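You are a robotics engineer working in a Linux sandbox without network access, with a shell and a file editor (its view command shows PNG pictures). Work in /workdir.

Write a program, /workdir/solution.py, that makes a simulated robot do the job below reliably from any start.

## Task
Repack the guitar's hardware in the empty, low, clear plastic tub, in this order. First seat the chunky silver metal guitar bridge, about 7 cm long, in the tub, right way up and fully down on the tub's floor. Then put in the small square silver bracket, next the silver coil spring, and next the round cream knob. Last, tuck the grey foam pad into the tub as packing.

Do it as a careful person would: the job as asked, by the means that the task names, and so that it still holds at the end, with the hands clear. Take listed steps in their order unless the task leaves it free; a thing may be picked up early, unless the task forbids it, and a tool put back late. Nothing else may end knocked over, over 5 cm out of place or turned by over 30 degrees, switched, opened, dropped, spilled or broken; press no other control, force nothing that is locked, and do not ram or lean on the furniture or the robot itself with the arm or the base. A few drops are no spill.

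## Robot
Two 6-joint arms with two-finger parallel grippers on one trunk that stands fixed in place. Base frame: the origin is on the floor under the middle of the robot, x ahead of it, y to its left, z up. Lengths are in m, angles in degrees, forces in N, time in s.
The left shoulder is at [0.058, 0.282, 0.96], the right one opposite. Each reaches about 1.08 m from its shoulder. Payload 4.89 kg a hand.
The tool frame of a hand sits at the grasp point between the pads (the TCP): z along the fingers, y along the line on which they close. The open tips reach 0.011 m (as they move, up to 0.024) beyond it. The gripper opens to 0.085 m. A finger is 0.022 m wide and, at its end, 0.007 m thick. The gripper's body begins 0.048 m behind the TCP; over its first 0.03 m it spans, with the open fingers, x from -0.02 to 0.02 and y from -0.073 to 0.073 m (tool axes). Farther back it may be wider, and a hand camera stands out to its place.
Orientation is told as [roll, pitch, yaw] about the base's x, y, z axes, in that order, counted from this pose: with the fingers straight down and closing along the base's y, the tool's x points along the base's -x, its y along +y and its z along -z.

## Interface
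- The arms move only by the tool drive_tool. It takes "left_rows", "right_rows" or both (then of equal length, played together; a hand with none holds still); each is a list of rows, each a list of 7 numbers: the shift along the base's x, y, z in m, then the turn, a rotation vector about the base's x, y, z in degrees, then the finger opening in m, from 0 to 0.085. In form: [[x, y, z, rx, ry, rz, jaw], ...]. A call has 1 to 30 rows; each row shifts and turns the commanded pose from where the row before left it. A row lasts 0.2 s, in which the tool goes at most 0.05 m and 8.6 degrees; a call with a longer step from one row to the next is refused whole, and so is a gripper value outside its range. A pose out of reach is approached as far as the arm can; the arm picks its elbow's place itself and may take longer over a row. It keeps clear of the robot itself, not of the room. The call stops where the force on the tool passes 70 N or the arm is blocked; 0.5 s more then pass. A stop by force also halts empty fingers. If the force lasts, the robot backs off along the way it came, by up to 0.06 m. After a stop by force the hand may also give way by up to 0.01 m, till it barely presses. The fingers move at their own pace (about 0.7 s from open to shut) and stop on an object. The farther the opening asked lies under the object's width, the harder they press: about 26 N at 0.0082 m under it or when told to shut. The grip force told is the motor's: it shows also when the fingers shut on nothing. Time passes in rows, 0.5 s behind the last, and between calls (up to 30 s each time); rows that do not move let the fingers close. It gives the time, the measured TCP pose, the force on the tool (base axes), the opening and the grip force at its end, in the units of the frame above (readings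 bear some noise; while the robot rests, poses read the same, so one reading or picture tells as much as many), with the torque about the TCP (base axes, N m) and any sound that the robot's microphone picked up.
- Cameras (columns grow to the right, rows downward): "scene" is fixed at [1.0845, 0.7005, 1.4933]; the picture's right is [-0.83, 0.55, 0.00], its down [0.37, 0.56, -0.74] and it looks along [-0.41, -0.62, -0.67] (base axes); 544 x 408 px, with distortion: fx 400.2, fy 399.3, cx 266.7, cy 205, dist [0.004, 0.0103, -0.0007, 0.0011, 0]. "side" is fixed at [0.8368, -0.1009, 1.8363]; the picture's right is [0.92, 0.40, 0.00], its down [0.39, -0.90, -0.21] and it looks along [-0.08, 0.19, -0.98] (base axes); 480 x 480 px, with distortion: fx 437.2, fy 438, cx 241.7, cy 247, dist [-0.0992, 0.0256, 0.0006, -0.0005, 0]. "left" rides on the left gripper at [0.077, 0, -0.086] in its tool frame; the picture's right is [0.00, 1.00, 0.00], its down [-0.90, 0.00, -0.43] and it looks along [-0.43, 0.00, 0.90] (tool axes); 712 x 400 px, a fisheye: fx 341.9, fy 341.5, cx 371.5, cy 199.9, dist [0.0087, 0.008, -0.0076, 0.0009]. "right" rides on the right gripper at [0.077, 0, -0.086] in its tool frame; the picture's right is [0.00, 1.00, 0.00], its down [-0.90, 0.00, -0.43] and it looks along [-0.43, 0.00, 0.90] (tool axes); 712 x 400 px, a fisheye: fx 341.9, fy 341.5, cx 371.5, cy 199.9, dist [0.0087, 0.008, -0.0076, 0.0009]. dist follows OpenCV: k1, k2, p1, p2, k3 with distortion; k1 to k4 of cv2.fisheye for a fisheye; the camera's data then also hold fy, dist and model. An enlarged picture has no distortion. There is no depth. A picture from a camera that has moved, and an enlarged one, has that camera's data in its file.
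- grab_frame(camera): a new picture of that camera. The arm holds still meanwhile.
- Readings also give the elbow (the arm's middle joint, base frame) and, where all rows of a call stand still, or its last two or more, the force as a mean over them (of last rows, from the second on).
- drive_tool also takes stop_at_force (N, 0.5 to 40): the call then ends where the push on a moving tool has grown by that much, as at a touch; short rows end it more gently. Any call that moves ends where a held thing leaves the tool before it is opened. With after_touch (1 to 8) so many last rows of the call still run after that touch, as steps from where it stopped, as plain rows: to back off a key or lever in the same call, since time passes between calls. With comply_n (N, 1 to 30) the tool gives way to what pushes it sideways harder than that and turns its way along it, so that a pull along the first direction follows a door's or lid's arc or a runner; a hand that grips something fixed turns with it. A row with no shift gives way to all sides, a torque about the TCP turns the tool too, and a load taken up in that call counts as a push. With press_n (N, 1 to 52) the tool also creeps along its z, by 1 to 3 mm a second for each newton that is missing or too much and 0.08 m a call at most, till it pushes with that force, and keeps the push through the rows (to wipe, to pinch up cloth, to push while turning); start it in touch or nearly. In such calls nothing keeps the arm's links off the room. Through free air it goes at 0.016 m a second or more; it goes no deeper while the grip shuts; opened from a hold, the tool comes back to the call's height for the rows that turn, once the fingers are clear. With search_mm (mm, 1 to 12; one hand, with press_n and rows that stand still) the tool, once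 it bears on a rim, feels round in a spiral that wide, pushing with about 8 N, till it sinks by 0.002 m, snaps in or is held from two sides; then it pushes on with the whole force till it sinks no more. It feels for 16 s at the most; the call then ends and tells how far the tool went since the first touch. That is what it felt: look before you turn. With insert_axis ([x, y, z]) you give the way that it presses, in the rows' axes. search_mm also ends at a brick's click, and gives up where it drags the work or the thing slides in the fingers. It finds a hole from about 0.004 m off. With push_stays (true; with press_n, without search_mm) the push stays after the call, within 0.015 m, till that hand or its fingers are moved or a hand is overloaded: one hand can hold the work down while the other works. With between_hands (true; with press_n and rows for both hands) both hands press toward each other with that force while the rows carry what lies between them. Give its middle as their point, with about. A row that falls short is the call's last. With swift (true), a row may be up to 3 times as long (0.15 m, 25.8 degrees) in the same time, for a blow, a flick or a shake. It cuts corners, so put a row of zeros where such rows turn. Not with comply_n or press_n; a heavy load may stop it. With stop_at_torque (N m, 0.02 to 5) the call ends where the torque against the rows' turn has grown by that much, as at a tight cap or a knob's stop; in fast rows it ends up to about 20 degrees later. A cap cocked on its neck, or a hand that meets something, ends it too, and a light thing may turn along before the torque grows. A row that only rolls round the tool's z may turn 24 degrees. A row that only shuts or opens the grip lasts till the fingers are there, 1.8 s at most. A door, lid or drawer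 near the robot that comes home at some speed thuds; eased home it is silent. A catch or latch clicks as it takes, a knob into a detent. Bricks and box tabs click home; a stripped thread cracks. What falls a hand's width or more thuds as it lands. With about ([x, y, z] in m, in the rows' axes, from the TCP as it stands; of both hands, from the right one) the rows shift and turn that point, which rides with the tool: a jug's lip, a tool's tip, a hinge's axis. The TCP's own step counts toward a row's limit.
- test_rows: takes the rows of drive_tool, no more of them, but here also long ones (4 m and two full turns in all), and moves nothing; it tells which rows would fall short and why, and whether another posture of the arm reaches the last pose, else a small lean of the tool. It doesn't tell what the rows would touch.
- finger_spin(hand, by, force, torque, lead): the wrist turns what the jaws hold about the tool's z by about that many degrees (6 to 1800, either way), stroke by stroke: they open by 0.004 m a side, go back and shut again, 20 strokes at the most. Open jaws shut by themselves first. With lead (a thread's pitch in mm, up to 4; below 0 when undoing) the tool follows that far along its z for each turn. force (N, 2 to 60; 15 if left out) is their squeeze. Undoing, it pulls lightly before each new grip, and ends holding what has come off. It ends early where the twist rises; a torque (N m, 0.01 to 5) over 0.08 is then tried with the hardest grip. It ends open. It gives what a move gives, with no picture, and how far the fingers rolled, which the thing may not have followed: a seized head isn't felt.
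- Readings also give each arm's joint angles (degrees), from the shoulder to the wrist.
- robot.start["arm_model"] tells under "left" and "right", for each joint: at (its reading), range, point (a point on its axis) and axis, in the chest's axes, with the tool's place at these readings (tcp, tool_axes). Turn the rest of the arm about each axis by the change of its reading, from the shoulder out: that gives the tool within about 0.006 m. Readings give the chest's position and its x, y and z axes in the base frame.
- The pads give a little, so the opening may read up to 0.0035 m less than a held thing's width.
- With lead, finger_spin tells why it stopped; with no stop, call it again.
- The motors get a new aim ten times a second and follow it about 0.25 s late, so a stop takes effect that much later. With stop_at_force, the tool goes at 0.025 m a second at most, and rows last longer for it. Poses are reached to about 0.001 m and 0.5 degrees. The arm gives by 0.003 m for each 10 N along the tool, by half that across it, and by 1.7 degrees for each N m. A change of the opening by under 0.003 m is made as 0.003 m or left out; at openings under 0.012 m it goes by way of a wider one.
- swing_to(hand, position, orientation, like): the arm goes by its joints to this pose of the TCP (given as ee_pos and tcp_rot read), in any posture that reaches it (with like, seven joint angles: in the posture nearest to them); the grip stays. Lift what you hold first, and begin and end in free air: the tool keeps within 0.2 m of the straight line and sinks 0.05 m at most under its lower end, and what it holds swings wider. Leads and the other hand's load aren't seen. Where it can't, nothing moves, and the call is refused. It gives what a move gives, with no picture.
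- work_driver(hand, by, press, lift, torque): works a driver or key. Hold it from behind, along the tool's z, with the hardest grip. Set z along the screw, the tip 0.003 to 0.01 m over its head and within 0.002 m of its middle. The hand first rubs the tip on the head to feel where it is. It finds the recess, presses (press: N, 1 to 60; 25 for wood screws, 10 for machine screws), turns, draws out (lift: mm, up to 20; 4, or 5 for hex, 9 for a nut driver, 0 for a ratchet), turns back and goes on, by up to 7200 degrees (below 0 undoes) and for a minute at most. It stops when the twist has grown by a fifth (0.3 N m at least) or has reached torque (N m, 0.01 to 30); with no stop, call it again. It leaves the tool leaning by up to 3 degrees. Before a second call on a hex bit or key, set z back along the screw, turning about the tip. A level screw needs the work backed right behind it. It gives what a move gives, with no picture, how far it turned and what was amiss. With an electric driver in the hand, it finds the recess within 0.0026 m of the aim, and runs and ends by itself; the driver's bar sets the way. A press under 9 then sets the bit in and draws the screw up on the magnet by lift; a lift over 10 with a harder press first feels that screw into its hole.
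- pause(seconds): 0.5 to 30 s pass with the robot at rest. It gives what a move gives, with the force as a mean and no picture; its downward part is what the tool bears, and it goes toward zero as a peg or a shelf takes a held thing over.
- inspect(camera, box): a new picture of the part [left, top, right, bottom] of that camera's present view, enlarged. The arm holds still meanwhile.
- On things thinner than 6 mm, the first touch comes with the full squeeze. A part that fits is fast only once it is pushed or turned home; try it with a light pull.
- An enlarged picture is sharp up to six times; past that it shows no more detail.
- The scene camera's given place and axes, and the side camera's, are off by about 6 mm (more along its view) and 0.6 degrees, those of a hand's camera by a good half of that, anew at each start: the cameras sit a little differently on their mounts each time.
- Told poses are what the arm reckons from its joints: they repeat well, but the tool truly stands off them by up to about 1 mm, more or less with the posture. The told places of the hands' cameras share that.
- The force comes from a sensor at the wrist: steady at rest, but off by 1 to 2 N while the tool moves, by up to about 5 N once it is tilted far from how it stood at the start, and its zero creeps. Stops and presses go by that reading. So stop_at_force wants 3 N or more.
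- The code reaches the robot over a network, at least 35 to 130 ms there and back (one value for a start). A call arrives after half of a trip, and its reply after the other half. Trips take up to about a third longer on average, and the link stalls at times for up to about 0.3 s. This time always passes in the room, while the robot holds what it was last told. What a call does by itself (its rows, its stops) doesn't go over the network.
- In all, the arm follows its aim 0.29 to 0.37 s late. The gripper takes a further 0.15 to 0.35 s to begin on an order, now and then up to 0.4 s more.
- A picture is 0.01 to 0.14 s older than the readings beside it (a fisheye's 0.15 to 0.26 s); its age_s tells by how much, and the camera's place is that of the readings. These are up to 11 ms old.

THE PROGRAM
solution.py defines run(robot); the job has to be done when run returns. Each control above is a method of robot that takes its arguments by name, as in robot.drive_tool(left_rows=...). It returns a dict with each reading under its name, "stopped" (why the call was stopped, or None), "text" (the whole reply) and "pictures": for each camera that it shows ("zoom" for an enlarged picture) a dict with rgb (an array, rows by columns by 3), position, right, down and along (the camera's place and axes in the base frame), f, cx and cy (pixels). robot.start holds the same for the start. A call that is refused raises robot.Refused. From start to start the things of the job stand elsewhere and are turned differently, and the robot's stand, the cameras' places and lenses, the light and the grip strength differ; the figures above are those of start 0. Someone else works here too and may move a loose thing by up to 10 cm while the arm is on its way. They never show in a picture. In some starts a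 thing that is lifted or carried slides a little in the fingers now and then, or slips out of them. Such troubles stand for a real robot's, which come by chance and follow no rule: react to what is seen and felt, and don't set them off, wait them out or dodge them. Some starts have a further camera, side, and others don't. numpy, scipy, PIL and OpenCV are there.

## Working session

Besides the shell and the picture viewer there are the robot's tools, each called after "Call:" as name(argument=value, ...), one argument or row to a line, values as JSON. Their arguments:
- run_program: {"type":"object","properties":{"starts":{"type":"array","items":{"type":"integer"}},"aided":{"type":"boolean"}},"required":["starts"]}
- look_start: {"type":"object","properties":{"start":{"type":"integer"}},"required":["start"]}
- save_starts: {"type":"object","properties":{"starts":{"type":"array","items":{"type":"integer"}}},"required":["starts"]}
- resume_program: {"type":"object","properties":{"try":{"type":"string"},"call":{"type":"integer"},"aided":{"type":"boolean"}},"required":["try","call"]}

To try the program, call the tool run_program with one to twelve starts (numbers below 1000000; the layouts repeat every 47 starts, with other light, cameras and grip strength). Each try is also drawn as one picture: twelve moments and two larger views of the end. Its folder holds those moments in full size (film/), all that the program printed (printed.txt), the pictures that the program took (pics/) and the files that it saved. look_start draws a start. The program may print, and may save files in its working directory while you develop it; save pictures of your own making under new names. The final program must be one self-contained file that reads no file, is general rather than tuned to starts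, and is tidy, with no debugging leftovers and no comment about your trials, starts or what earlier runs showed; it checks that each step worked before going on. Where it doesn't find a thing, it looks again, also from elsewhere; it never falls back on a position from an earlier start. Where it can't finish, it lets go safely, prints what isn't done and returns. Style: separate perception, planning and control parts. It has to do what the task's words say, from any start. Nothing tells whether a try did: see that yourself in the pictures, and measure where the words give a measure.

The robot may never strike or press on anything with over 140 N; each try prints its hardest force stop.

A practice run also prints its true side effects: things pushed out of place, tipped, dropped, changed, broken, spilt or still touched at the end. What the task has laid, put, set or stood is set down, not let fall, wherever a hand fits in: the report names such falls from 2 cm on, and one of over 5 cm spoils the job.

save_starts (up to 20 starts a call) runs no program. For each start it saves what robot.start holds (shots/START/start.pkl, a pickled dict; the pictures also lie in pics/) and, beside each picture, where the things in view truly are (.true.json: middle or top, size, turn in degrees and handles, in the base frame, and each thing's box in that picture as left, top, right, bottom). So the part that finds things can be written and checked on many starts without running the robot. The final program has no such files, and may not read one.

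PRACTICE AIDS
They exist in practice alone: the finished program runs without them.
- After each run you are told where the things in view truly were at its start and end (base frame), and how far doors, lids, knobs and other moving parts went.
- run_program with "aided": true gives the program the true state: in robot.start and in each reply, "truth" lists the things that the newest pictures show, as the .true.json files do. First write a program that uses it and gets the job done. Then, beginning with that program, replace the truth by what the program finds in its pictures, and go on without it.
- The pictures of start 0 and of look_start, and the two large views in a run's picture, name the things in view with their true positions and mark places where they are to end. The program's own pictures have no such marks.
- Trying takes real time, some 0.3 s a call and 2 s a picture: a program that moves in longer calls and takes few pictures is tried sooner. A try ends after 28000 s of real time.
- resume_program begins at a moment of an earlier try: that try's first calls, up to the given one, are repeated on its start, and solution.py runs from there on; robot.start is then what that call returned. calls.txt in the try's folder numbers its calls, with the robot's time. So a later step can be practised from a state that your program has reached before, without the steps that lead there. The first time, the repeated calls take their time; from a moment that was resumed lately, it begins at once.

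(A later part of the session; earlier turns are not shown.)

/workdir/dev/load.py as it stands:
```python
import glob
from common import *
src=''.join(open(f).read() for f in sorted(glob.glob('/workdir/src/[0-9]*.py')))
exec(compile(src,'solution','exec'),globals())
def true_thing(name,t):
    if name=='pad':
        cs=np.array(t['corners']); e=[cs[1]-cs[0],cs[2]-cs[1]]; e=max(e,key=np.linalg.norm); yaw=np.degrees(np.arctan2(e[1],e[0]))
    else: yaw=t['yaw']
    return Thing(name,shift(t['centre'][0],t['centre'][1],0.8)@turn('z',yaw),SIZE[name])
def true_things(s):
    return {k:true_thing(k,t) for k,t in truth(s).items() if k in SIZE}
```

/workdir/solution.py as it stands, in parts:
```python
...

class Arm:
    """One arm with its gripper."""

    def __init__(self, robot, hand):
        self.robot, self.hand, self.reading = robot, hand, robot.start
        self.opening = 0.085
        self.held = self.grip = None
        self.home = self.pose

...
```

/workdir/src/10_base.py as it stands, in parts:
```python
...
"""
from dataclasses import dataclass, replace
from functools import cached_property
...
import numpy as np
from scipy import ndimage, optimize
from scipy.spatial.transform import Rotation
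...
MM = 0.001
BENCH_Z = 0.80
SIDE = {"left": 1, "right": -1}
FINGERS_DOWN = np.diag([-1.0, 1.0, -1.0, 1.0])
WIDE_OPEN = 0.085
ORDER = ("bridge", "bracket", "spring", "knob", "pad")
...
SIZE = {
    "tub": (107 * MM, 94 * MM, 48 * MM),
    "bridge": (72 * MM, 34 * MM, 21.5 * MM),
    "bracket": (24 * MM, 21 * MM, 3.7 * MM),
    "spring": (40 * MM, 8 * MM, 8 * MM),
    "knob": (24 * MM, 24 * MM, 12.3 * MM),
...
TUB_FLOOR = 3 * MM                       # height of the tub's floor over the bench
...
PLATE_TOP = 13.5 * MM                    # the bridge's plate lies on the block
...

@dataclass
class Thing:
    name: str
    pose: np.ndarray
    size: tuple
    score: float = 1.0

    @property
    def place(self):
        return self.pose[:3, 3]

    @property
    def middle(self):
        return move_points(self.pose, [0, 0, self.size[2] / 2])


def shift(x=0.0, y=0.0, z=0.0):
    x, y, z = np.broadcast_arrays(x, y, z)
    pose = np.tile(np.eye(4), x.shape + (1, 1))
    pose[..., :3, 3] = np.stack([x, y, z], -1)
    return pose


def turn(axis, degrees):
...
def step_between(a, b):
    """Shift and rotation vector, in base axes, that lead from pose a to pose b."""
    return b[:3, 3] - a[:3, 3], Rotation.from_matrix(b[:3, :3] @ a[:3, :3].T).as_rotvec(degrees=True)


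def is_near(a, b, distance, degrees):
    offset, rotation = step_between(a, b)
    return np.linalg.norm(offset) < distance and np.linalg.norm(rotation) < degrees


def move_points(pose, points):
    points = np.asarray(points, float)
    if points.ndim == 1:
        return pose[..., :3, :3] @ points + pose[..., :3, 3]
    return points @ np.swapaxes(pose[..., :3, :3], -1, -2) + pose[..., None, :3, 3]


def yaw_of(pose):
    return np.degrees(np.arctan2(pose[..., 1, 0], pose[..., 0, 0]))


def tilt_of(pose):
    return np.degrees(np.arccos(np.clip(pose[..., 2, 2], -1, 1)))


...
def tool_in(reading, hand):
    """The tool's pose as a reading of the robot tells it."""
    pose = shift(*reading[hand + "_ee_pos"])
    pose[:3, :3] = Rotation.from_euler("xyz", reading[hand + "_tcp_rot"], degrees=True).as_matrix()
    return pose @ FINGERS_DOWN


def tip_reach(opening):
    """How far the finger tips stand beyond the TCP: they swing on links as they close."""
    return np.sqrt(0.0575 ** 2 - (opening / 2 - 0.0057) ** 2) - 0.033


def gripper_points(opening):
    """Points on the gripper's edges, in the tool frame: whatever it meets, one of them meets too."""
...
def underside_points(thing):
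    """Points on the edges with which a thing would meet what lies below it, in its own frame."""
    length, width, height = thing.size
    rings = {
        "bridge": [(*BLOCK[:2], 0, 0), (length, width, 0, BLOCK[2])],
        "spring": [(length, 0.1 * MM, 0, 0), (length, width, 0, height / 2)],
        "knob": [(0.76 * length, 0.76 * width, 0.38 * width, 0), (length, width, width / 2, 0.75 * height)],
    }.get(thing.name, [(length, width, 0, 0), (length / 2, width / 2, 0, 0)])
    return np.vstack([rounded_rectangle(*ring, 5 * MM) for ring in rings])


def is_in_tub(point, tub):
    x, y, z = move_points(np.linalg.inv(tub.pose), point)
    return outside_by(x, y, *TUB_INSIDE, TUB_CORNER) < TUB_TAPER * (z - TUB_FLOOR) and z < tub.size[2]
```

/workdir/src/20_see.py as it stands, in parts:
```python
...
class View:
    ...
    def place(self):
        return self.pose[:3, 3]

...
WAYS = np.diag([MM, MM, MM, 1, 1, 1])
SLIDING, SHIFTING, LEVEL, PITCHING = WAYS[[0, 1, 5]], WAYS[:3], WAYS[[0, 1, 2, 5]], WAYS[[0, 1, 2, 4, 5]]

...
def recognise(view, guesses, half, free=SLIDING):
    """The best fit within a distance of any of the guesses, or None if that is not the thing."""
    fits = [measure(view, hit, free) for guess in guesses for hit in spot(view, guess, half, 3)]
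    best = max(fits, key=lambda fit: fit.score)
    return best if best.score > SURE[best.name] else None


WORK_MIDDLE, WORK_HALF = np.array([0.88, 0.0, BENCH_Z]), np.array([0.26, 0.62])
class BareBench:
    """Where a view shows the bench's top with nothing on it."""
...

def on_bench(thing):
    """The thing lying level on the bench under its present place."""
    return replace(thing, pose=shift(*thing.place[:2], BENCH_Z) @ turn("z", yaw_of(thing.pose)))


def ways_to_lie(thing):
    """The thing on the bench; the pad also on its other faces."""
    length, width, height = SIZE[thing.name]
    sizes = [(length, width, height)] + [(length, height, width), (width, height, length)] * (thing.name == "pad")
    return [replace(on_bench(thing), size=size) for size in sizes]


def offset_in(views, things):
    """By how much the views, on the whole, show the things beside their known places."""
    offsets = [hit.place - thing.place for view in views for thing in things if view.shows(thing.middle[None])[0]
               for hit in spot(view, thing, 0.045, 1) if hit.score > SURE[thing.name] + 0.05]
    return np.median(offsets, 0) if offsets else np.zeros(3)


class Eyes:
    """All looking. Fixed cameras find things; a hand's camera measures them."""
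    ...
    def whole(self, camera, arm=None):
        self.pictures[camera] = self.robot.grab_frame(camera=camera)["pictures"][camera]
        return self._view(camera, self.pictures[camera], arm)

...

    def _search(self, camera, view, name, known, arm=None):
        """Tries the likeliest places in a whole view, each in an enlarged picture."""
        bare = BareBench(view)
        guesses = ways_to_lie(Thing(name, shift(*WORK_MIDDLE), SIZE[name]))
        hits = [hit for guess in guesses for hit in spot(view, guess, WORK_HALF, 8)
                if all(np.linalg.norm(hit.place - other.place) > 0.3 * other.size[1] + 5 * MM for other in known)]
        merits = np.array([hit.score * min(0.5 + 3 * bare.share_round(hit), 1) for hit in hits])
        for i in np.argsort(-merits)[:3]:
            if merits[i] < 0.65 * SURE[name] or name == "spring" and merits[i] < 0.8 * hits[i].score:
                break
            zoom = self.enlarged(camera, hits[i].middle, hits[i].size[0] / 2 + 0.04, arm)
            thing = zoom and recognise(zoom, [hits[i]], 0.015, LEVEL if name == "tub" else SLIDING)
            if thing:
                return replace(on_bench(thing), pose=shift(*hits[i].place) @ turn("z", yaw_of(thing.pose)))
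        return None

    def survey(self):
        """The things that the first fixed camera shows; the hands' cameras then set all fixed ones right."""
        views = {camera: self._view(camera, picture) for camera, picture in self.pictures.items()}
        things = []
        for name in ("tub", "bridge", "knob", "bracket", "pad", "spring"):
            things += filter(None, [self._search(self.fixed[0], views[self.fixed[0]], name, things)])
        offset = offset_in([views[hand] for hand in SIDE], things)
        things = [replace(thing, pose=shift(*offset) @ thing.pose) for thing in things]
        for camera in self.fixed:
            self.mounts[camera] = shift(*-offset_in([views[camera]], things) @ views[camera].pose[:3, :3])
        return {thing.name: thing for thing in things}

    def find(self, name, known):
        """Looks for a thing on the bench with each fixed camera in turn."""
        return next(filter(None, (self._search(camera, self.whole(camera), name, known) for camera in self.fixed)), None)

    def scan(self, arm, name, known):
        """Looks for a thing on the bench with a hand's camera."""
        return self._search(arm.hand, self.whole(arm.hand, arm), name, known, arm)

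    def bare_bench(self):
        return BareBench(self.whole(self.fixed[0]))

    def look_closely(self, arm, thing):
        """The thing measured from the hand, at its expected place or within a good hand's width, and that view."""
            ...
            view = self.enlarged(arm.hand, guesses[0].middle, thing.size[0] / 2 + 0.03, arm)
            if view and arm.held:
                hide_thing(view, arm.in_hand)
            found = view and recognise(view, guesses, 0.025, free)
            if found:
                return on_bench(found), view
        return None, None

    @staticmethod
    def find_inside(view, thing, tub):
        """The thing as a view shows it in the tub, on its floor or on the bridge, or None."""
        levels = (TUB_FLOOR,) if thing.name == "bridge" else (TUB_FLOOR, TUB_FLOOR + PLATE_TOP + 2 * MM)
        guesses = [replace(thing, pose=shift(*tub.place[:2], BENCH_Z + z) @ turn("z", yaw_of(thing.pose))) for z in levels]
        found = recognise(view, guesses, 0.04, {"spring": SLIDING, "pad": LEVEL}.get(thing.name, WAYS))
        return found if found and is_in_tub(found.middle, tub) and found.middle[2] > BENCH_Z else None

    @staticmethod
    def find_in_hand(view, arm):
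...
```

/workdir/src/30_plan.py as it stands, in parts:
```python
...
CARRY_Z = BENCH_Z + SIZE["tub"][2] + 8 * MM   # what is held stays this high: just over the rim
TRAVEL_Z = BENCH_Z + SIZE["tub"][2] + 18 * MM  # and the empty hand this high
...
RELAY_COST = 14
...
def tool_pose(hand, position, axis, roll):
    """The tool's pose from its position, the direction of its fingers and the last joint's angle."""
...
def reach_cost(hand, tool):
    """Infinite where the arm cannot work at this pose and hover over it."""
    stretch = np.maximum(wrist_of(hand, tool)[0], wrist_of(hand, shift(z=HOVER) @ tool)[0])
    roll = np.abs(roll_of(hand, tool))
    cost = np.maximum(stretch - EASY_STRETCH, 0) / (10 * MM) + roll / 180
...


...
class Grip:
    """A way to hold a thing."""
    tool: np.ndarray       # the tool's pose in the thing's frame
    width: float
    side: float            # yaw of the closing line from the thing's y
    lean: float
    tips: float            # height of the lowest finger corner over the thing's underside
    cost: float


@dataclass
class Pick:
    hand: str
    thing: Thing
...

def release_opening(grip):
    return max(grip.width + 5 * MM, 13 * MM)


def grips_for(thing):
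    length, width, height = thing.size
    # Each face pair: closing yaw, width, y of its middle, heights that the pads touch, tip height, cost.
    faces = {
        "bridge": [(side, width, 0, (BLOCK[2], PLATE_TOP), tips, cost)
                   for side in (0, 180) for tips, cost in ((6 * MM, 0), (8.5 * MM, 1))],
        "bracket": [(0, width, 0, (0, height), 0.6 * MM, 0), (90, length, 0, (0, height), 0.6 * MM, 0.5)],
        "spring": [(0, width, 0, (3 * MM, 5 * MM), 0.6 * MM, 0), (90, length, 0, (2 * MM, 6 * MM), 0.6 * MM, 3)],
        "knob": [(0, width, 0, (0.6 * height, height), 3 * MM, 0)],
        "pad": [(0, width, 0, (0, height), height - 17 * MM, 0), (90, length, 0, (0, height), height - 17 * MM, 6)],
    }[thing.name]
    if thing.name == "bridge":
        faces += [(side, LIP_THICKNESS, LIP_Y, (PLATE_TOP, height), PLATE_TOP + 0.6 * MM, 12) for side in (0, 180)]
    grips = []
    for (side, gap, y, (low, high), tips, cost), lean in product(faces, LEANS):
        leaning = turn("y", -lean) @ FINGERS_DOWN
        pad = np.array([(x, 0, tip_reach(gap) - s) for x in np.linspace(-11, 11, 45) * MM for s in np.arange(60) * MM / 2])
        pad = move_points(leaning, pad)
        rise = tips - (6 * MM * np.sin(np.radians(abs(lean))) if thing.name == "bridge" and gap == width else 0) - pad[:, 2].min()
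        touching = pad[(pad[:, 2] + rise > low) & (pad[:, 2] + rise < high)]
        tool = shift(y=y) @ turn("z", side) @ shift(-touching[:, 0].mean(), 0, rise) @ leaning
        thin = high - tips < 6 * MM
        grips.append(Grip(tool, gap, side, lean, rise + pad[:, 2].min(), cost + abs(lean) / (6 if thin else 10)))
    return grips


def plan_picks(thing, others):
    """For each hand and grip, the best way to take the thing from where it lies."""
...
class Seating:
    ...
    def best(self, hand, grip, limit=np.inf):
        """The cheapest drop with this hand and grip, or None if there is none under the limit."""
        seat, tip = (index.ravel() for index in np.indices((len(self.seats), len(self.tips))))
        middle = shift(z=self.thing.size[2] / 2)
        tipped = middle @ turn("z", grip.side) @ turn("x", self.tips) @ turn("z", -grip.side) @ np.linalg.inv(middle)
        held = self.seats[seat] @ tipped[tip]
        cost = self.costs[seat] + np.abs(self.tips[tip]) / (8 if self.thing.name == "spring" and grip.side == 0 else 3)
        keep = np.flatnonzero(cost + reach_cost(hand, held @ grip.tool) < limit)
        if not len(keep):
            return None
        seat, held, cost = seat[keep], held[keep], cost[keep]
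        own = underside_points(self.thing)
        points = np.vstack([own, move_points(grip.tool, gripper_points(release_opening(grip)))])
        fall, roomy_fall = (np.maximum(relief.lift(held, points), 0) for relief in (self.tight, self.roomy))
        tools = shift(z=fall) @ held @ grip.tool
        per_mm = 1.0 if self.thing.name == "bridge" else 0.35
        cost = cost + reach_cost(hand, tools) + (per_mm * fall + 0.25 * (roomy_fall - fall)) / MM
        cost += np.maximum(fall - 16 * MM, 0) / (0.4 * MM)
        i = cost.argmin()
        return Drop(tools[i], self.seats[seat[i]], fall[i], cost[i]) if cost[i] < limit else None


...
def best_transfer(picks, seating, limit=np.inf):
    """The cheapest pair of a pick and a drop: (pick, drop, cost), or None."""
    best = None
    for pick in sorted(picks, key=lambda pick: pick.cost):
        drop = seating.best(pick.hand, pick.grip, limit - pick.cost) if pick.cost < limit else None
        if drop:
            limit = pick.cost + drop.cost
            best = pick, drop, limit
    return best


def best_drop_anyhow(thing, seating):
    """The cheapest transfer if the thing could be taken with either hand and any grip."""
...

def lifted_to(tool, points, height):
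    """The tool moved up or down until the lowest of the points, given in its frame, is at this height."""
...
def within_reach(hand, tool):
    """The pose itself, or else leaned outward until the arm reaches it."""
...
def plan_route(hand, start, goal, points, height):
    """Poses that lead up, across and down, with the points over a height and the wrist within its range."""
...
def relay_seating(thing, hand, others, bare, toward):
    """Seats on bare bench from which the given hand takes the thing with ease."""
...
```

View /workdir/view/a.png

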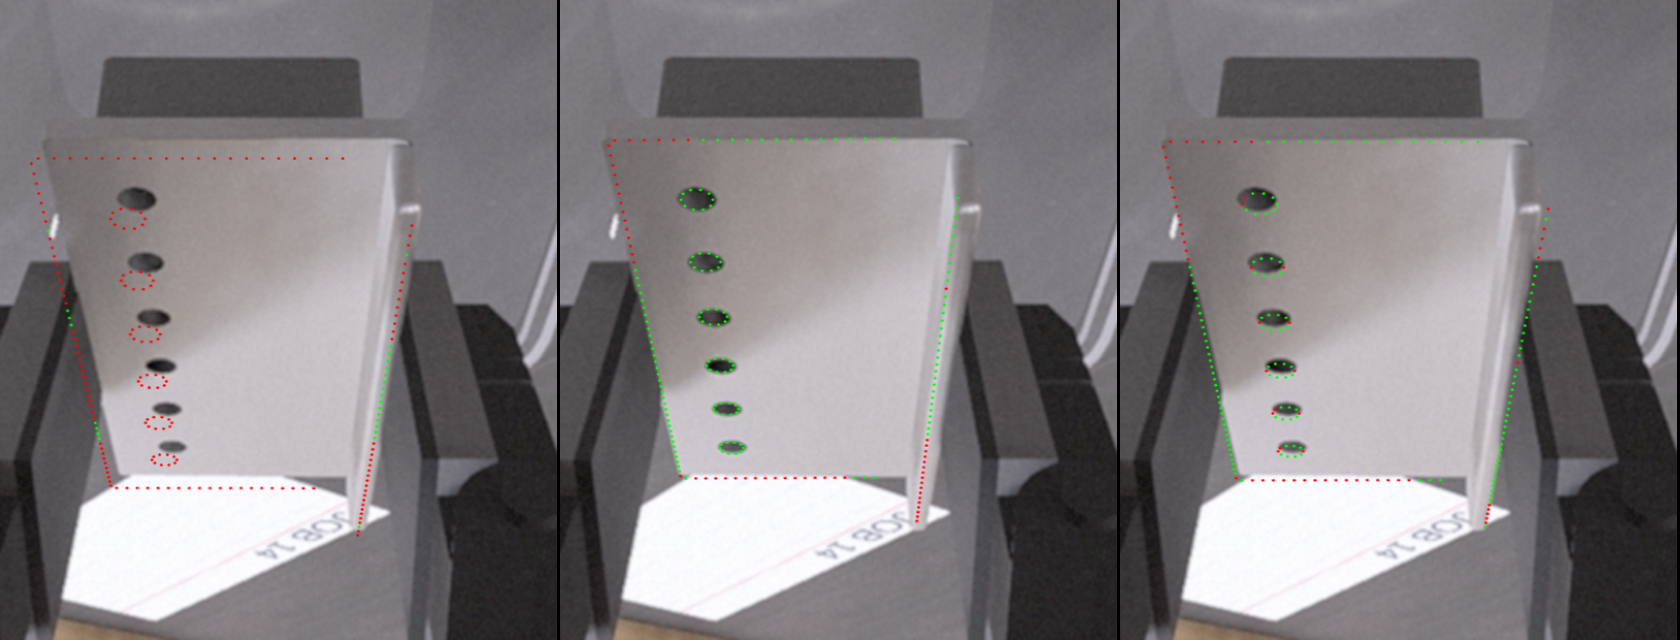

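```bash
cd /workdir; python - <<'E'
s=open('src/20_see.py').read()
s=s[:s.index('    @staticmethod\n    def find_inside')].rstrip('\n')+'\n'
s=s.replace("SLIDING, SHIFTING, LEVEL, PITCHING = WAYS[[0, 1, 5]], WAYS[:3], WAYS[[0, 1, 2, 5]], WAYS[[0, 1, 2, 4, 5]]","SLIDING, SHIFTING, LEVEL = WAYS[[0, 1, 5]], WAYS[:3], WAYS[[0, 1, 2, 5]]")
s=s.replace('''def offset_in(''','''def bridge_in_tub(view, bridge, tub):
    """The bridge as a view shows it in the tub, with its true height and tilt, or None."""
    guesses = [replace(bridge, pose=shift(*tub.place[:2], BENCH_Z + TUB_FLOOR + z) @ turn("z", yaw_of(tub.pose)) @ turn("y", pitch))
               for z, pitch in ((0, 0), (8 * MM, -14), (8 * MM, 14))]
    for some in (guesses[:1], guesses[1:]):
        found = recognise(view, some, 0.03, WAYS)
        if found and is_in_tub(found.middle, tub):
            return found
    return None


def is_seated(bridge):
    return tilt_of(bridge.pose) < 3 and bridge.place[2] < BENCH_Z + TUB_FLOOR + 3.5 * MM


def offset_in(''')
s=s.replace('''    def _search(self, camera, view, name, known, arm=None):
        """Tries the likeliest places in a whole view, each in an enlarged picture."""
        bare = BareBench(view)
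        guesses = ways_to_lie(Thing(name, shift(*WORK_MIDDLE), SIZE[name]))
''','''    def _search(self, camera, view, sought, known, arm=None):
        """Tries the likeliest places in a whole view, each in an enlarged picture."""
        name, bare = sought.name, BareBench(view)
        guesses = ways_to_lie(replace(sought, pose=shift(*WORK_MIDDLE) @ turn("z", yaw_of(sought.pose))))
''')
s=s.replace('''                return replace(on_bench(thing), pose=shift(*hits[i].place) @ turn("z", yaw_of(thing.pose)))''','''                return replace(thing, pose=shift(*hits[i].place) @ turn("z", yaw_of(thing.pose)))''')
s=s.replace('''views[self.fixed[0]], name, things)])''','''views[self.fixed[0]], unseen(name), things)])''')
s=s.replace('''        return {thing.name: thing for thing in things}''','''        return {name: unseen(name) for name in SIZE} | {thing.name: thing for thing in things}''')
s=s.replace('def find(self, name, known)','def find(self, sought, known)').replace('self.whole(camera), name, known)','self.whole(camera), sought, known)')
s=s.replace('def scan(self, arm, name, known)','def scan(self, arm, sought, known)').replace('arm), name, known, arm)','arm), sought, known, arm)')
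s=s.replace('''def on_bench(''','''def unseen(name):
    return Thing(name, shift(*WORK_MIDDLE), SIZE[name], score=0)


def on_bench(''')
open('src/20_see.py','w').write(s)

p=open('src/30_plan.py').read()
p=p.replace('''def release_opening(grip):
    return max(grip.width + 5 * MM, 13 * MM)
''','''@dataclass
class Transfer:
    pick: Pick
    drop: Drop
    cost: float
''')
p=p.replace('''    cost: float


@dataclass
class Pick''','''    cost: float
    release: float         # the opening that lets go


@dataclass
class Pick''')
p=p.replace('''        "pad": [(0, width, 0, (0, height), height - 17 * MM, 0), (90, length, 0, (0, height), height - 17 * MM, 6)],''',
'''        "pad": [(side, gap, 0, (0, height), height - depth, cost + extra) for side, gap, cost in ((0, width, 0), (90, length, 6))
                for depth, extra in ((17 * MM, 0), (13 * MM, 1))],''')
p=p.replace('''        grips.append(Grip(tool, gap, side, lean, rise + pad[:, 2].min(), cost + abs(lean) / (6 if thin else 10)))''',
'''        release = max(gap + (8 if thing.name == "pad" else 5) * MM, 13 * MM)
        grips.append(Grip(tool, gap, side, rise + pad[:, 2].min(), cost + abs(lean) / (6 if thin else 10), release))''')
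p=p.replace("    lean: float\n","")
p=p.replace("gripper_points(release_opening(grip))","gripper_points(grip.release)")
p=p.replace('''    """The cheapest pair of a pick and a drop: (pick, drop, cost), or None."""''','''    """The cheapest pair of a pick and a drop, or None."""''').replace("best = pick, drop, limit","best = Transfer(pick, drop, limit)")
p+='''

def lookout(hand, x, y, height):
    """A pose from which the hand's camera sees the bench round a point."""
    return within_reach(hand, tool_pose(hand, (x, y, BENCH_Z + height), np.array([0, 0, -1.0]), 0))
'''
open('src/30_plan.py','w').write(p)
b=open('src/10_base.py').read()
b=b.replace('''        "knob": [(0.76''','''        "pad": [(length - 3 * MM, width - 3 * MM, 3 * MM, 0), (length / 2, width / 2, 0, 0)],  # its edges give way
        "knob": [(0.76''')
b=b.replace("    score: float = 1.0\n","    score: float = 1.0     # how well it was seen; zero while its place is unknown\n")
open('src/10_base.py','w').write(b)
E
cat > src/40_control.py <<'E'


# ======================================================================================
# Control
# ======================================================================================

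class Trouble(Exception):
    """A step did not work; the job looks again and tries anew."""


class Arm:
    """One arm with its gripper."""

    def __init__(self, robot, hand):
        self.robot, self.hand, self.reading = robot, hand, robot.start
        self.opening = WIDE_OPEN
        self.held = self.grip = None
        self.left_behind = None  # what is out of the hand, at its likeliest pose, until it has been looked for

    @property
    def pose(self):
        return tool_in(self.reading, self.hand)

    @property
    def width(self):
        return self.reading[self.hand + "_grip_width"]

    @property
    def in_hand(self):
        return replace(self.held, pose=self.pose @ np.linalg.inv(self.grip.tool))

    @property
    def points(self):
        """The gripper and what it holds, in the tool frame."""
        points = gripper_points(self.width)
        if self.held:
            points = np.vstack([points, move_points(np.linalg.inv(self.grip.tool), underside_points(self.held))])
        return points

    @property
    def safe_height(self):
        return CARRY_Z if self.held else TRAVEL_Z

    def hover_over(self, tool):
        return within_reach(self.hand, lifted_to(tool, self.points, self.safe_height))

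    def _rows(self, start, poses, pace):
        rows = []
        for a, b in zip([start] + poses, poses):
            offset, rotation = step_between(a, b)
            count = int(max(np.linalg.norm(offset) / pace, np.linalg.norm(rotation) / 8)) + 1
            rows += [[*map(float, offset / count), *map(float, rotation / count), self.opening]] * count
        return rows

    def _still(self, count):
        return [[0.0] * 6 + [self.opening]] * count

    def _drive(self, rows, **options):
        """Plays the rows; returns why they were stopped, or None."""
        for i in range(0, len(rows), 30):
            self.reading = self.robot.drive_tool(**{self.hand + "_rows": rows[i:i + 30]}, **options)
            if self.reading["stopped"]:
                return self.reading["stopped"]
        return None

    def move(self, poses, pace=0.04):
        """Goes through the poses and comes to rest at the last."""
        stopped = self._drive(self._rows(self.pose, poses, pace) + self._still(3))
        if stopped:
            self._drive(self._still(2))
        self.check_hold()
        if stopped or not is_near(self.pose, poses[-1], 5 * MM, 3):
            raise Trouble(f"the {self.hand} hand fell short of its aim ({stopped})")

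    def travel(self, goal):
        if not is_near(self.pose, goal, 1.5 * MM, 1):
            self.move(plan_route(self.hand, self.pose, goal, self.points, self.safe_height), 0.03 if self.held else 0.045)

    def rise(self):
        """Straight up, clear of everything."""
        hover = self.hover_over(self.pose)
        if hover[2, 3] > self.pose[2, 3] + 4 * MM:
            self.move([hover], 0.012)

    def lower(self, goal, beyond=0.0, force=4):
        """Feels its way down to the goal, or a little beyond; returns how far over the goal it ends."""
        over = shift(z=self.pose[2, 3] - goal[2, 3]) @ goal
        if not is_near(self.pose, over, 1.2 * MM, 1):
            self.move([over], 0.02)
        near = shift(z=min(5 * MM, over[2, 3] - goal[2, 3])) @ goal
        rows = self._rows(self.pose, [near], 5 * MM) + self._rows(near, [shift(z=-beyond) @ goal], 1.3 * MM)
        if self._drive(rows + self._still(1), stop_at_force=force) and self.held:
            self._drive(self._still(2))
        self.check_hold()
        return self.pose[2, 3] - goal[2, 3]

    def set_opening(self, opening):
        opening = float(np.clip(opening, 0, WIDE_OPEN))
        if abs(opening - self.opening) > 0.1 * MM:
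            self.opening = opening
            self._drive(self._still(3))

    def _feels(self, thing, grip):
        """Whether the closed fingers have the thing between them."""
        if thing.name == "pad":
            return self.reading[self.hand + "_finger_force"] > 1
        return self.width > self.opening + min(3 * MM, grip.width / 3)

    def close_on(self, thing, grip):
        """Closes the fingers; returns whether they hold the thing."""
        self.set_opening(grip.width - (16 if thing.name == "pad" else 12) * MM)
        self.held, self.grip = (thing if self._feels(thing, grip) else None), grip
        return self.held is not None

    def check_hold(self):
        if self.held and not self._feels(self.held, self.grip):
            self.left_behind, self.held = self.in_hand, None
            raise Trouble(f"the {self.left_behind.name} slipped out")

    def let_go(self, rest):
        """Opens, rises and makes sure that the fingers are empty; returns whether they are."""
        thing, self.held = self.held, None
        self.left_behind = replace(thing, pose=rest)
        self.set_opening(max(self.grip.release, self.width + 4 * MM))
        self.rise()
        if self.close_on(thing, replace(self.grip, release=self.grip.release + 6 * MM)):
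            self.left_behind = None
        return not self.held

    def park(self):
        """Back on the robot's own side of the bench, out of the way of the other arm and the cameras."""
        goal = shift(0.5, SIDE[self.hand] * 0.42, BENCH_Z + 0.22) @ FINGERS_DOWN
        if not is_near(self.pose, goal, 0.02, 10):
            self.rise()
            self.travel(goal)
E
cat > src/50_job.py <<'E'


# ======================================================================================
# The job
# ======================================================================================

STEPS_PER_THING = 16
LOOKOUTS = (("left", 0.12), ("left", 0.42), ("right", -0.12), ("right", -0.42))


class Job:
    def __init__(self, robot):
        self.robot = robot
        self.eyes = Eyes(robot)
        self.arms = {hand: Arm(robot, hand) for hand in SIDE}
        self.seen = self.eyes.survey()  # the tub and the loose things, where they were last seen
        self.inside = {}                # the packed things, in the tub's frame
        self.end = None                 # the end of the bridge that takes the bracket and the knob
        self.relays = dict.fromkeys(ORDER, 0)

    # ---- Knowing where things are

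    @property
    def tub(self):
        return self.seen["tub"]

    @property
    def packed(self):
        return {name: replace(thing, pose=self.tub.pose @ thing.pose) for name, thing in self.inside.items()}

    def others(self, name):
        return [thing for thing in self.seen.values() if thing.score and thing.name != name]

    def lose_sight_of(self, name):
        self.seen[name] = replace(self.seen[name], score=0)

    def note_packed(self, thing):
        self.lose_sight_of(thing.name)
        self.inside[thing.name] = replace(thing, pose=np.linalg.inv(self.tub.pose) @ thing.pose)

    def search(self, name):
        """Looks over the whole bench, with the fixed cameras and then with the hands'; returns whether it found the thing."""
        self.park()
        thing = self.eyes.find(self.seen[name], self.others(name))
        for hand, y in LOOKOUTS:
            if not thing:
                arm = self.use(hand)
                arm.set_opening(WIDE_OPEN)
                arm.travel(lookout(hand, 0.82, y, 0.2))
                thing = self.eyes.scan(arm, self.seen[name], self.others(name))
        if thing:
            self.seen[name] = thing
        return thing is not None

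    def locate(self, name):
        if not self.seen[name].score and not self.search(name):
            raise Hopeless(f"the {name} is nowhere to be seen")
        return self.seen[name]

    def look_at_tub(self, arm):
        tub, view = self.eyes.look_closely(arm, self.tub)
        if not tub:
            self.lose_sight_of("tub")
            raise Trouble("the tub is not where it was")
        self.seen["tub"] = tub
        return view

    def account_for(self, arm):
        """Finds out whether what the hand left behind lies in the tub or on the bench."""
        thing, name = arm.left_behind, arm.left_behind.name
        by_the_tub = np.linalg.norm(thing.place[:2] - self.locate("tub").place[:2]) < 0.085
        self.use(arm.hand).set_opening(WIDE_OPEN)
        if np.linalg.norm(arm.pose[:3, 3] - thing.place) > 0.15:
            arm.travel(lookout(arm.hand, *thing.place[:2], 0.09))
        view = self.look_at_tub(arm) if by_the_tub else None
        bridge = view and name == "bridge" and bridge_in_tub(view, thing, self.tub)
        arm.left_behind = None
        if bridge and is_seated(bridge):
            return self.note_packed(replace(bridge, pose=shift(z=TUB_FLOOR) @ on_bench(bridge).pose))
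        loose = bridge or self.eyes.look_closely(arm, thing)[0]
        if bridge or loose and not is_in_tub(loose.middle, self.tub):
            self.seen[name] = loose
        elif name != "bridge" and by_the_tub and (is_in_tub(thing.middle, self.tub) or not self.search(name)):
            self.note_packed(replace(thing, pose=shift(z=min(thing.place[2] - BENCH_Z, 2 * PLATE_TOP)) @ on_bench(thing).pose))

    # ---- Moving things

    def park(self):
        for arm in self.arms.values():
            arm.park()

    def use(self, hand):
        """This hand's arm, with the other out of its way."""
        for arm in self.arms.values():
            if arm.hand != hand:
                arm.park()
        return self.arms[hand]

    def take(self, pick):
        arm, name, grip = self.use(pick.hand), pick.thing.name, pick.grip
        arm.set_opening(WIDE_OPEN)
        arm.travel(arm.hover_over(pick.tool))
        if is_in_tub(pick.thing.middle, self.tub):
            thing = bridge_in_tub(self.look_at_tub(arm), pick.thing, self.tub)
        else:
            thing, _ = self.eyes.look_closely(arm, pick.thing)
        if not thing:
            self.lose_sight_of(name)
            arm.left_behind = pick.thing
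            raise Trouble(f"the {name} is not where it was")
        self.seen[name], tool = thing, thing.pose @ grip.tool
        if thing.size != pick.thing.size or not is_near(tool, pick.tool, 0.015, 12) or np.isinf(reach_cost(arm.hand, tool)):
            raise Trouble(f"the {name} lies elsewhere than planned")
        arm.set_opening(pick.opening)
        if grip.tips < MM:  # the tips must end just off the bench, so they feel for it first
            extension = (tip_reach(grip.width) - tip_reach(pick.opening)) * -tool[2, 2]
            short = arm.lower(shift(z=-grip.tips - extension) @ tool, beyond=2.5 * MM)
            if short < 2.5 * MM:
                arm.move([shift(z=extension + 0.5 * MM) @ arm.pose])
        else:
            short = arm.lower(tool)
        if short >= 2.5 * MM:
            raise Trouble(f"the fingers met something over the {name}")
        self.lose_sight_of(name)
        if not arm.close_on(thing, grip):
            arm.left_behind = thing
            arm.set_opening(pick.opening)
            raise Trouble(f"the fingers missed the {name}")
        arm.rise()
        return arm

    def set_down(self, arm, drop, tolerance):
        """Lowers what is held and lets go, unless it is stopped too high; returns whether it has let go."""
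        arm.travel(arm.hover_over(drop.tool))
        heavy = arm.held.name == "bridge"
        if arm.lower(drop.tool, beyond=2.5 * MM if drop.fall < MM else 0, force=8 if heavy else 4) < tolerance:
            return arm.let_go(drop.rest)
        arm.rise()
        return False

    def bench_seating(self, thing, hand):
        return relay_seating(thing, hand, self.others(thing.name), self.eyes.bare_bench(), self.tub.place)

    def relay(self, picks, hand):
        """Moves a thing to where the given hand can take it with a grip that suits the tub."""
        transfer = best_transfer(picks, self.bench_seating(picks[0].thing, hand))
        if not transfer:
            raise Hopeless("there is no free place on the bench within reach")
        arm = self.take(transfer.pick)
        self.relays[transfer.pick.thing.name] += 1
        self.set_down(arm, transfer.drop, 8 * MM)

    def put_aside(self, arm):
        drop = self.bench_seating(arm.held, arm.hand).best(arm.hand, arm.grip)
        if not drop:
            raise Hopeless("there is no free place on the bench within reach")
        self.set_down(arm, drop, 12 * MM)

    def tub_seating(self, thing):
        if thing.name != "bridge" and not self.end:
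            knob = self.seen["knob"]
            transfers = {end: best_drop_anyhow(knob, tub_seating(knob, self.tub, self.packed, end)) for end in (1, -1)}
            self.end = min(transfers, key=lambda end: transfers[end].cost if transfers[end] else np.inf)
        return tub_seating(thing, self.tub, self.packed, self.end)

    def put_in(self, arm, drop):
        limit = drop.cost + RELAY_COST
        for tolerance in (5 * MM, 5 * MM, 10 * MM, 16 * MM, 16 * MM):
            aim = arm.hover_over(drop.tool)
            arm.travel(aim)
            self.look_at_tub(arm)
            drop = self.tub_seating(arm.held).best(arm.hand, arm.grip, limit)
            if not drop:
                raise Trouble("this grip no longer suits the tub")
            if is_near(aim, arm.hover_over(drop.tool), 0.025, 25) and self.set_down(arm, drop, tolerance):
                return
        raise Trouble(f"the {arm.held.name} does not go down into the tub")

    def pack(self, name):
        self.locate("tub")
        thing = self.locate(name)
        seating, picks = self.tub_seating(thing), plan_picks(thing, self.others(name))
        ideal = best_drop_anyhow(thing, seating)
        if not ideal or not picks:
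            raise Hopeless(f"the {name if ideal else 'tub'} is out of reach")
        direct = best_transfer(picks, seating, ideal.cost + RELAY_COST * (1 + self.relays[name]))
        if direct:
            self.put_in(self.take(direct.pick), direct.drop)
        else:
            self.relay(picks, ideal.pick.hand)

    # ---- The whole

    def step(self, name):
        """Clears up after the step before if need be; else goes on with this thing."""
        for arm in self.arms.values():
            arm.rise()
            if arm.held:
                return self.put_aside(arm)
            if arm.left_behind:
                return self.account_for(arm)
        return self.pack(name)

    def pack_all(self):
        for name in ORDER:
            for _ in range(STEPS_PER_THING):
                try:
                    self.step(name)
                except (Trouble, self.robot.Refused) as trouble:
                    print(f"{name}: {trouble}")
                if name in self.inside:
                    break
            else:
                raise Hopeless(f"the {name} did not go in after many tries")

    def withdraw(self):
        """Sets down whatever is still held, on the bench or else on what lies below, and takes the hands away."""
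        for arm in self.arms.values():
            with suppress(Trouble, Hopeless, self.robot.Refused):
                if arm.held:
                    self.put_aside(arm)
            with suppress(Trouble, self.robot.Refused):
                if arm.held:
                    arm.lower(lifted_to(arm.pose, arm.points, BENCH_Z))
                    arm.let_go(arm.in_hand.pose)
            with suppress(Trouble, self.robot.Refused):
                arm.park()


def run(robot):
    job = Job(robot)
    try:
        job.pack_all()
        print("All five things are in the tub.")
    except Hopeless as reason:
        print(f"Stopped, as {reason}. Not packed: {', '.join(name for name in ORDER if name not in job.inside)}.")
    job.withdraw()
E
python - <<'E'
s=open('/workdir/src/40_control.py').read()
s=s.replace('''class Arm:''','''class Hopeless(Exception):
    """The job cannot be finished."""


class Arm:''')
open('/workdir/src/40_control.py','w').write(s)
s=open('/workdir/src/10_base.py').read()
s=s.replace('from dataclasses import','from contextlib import suppress\nfrom dataclasses import').replace('from scipy import ndimage, optimize','from scipy import ndimage')
open('/workdir/src/10_base.py','w').write(s)
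E
cat dev/plantest.py | head -50
```

```text
from load import *
import time,sys
for s in map(int,sys.argv[1:]):
    T=true_things(s); tub=T['tub']; packed={}; end=1; t0=time.time(); o=f'{s:2d}'
    for n in ORDER:
        if n=='bracket':
            c={e:best_drop_anyhow(T['knob'],tub_seating(T['knob'],tub,packed,e))[2] for e in (1,-1)}; end=min(c,key=c.get)
        se=tub_seating(T[n],tub,packed,end)
        free=best_drop_anyhow(T[n],se)
        picks=plan_picks(T[n],[t for k,t in T.items() if k!=n and k not in packed])
        d=best_transfer(picks,se,free[2]+RELAY_COST); p,dr,c=d or free
        ref=packed['bridge'].pose if packed else tub.pose
        loc=np.linalg.inv(ref)@dr.rest
        tip=tilt_of(dr.tool@np.linalg.inv(p.grip.tool))
        o+=f"|{n[:3]} {'' if d else '*'}{p.hand[0]} w{p.grip.width*1e3:.0f} a{p.grip.lean} b{tip:.0f} ({loc[0,3]*1e3:.0f},{loc[1,3]*1e3:.0f}) f{dr.fall*1e3:.0f} c{c:.0f}"
        packed[n]=replace(T[n],pose=dr.rest)
    print(o,f'{time.time()-t0:.0f}s',flush=True)
```

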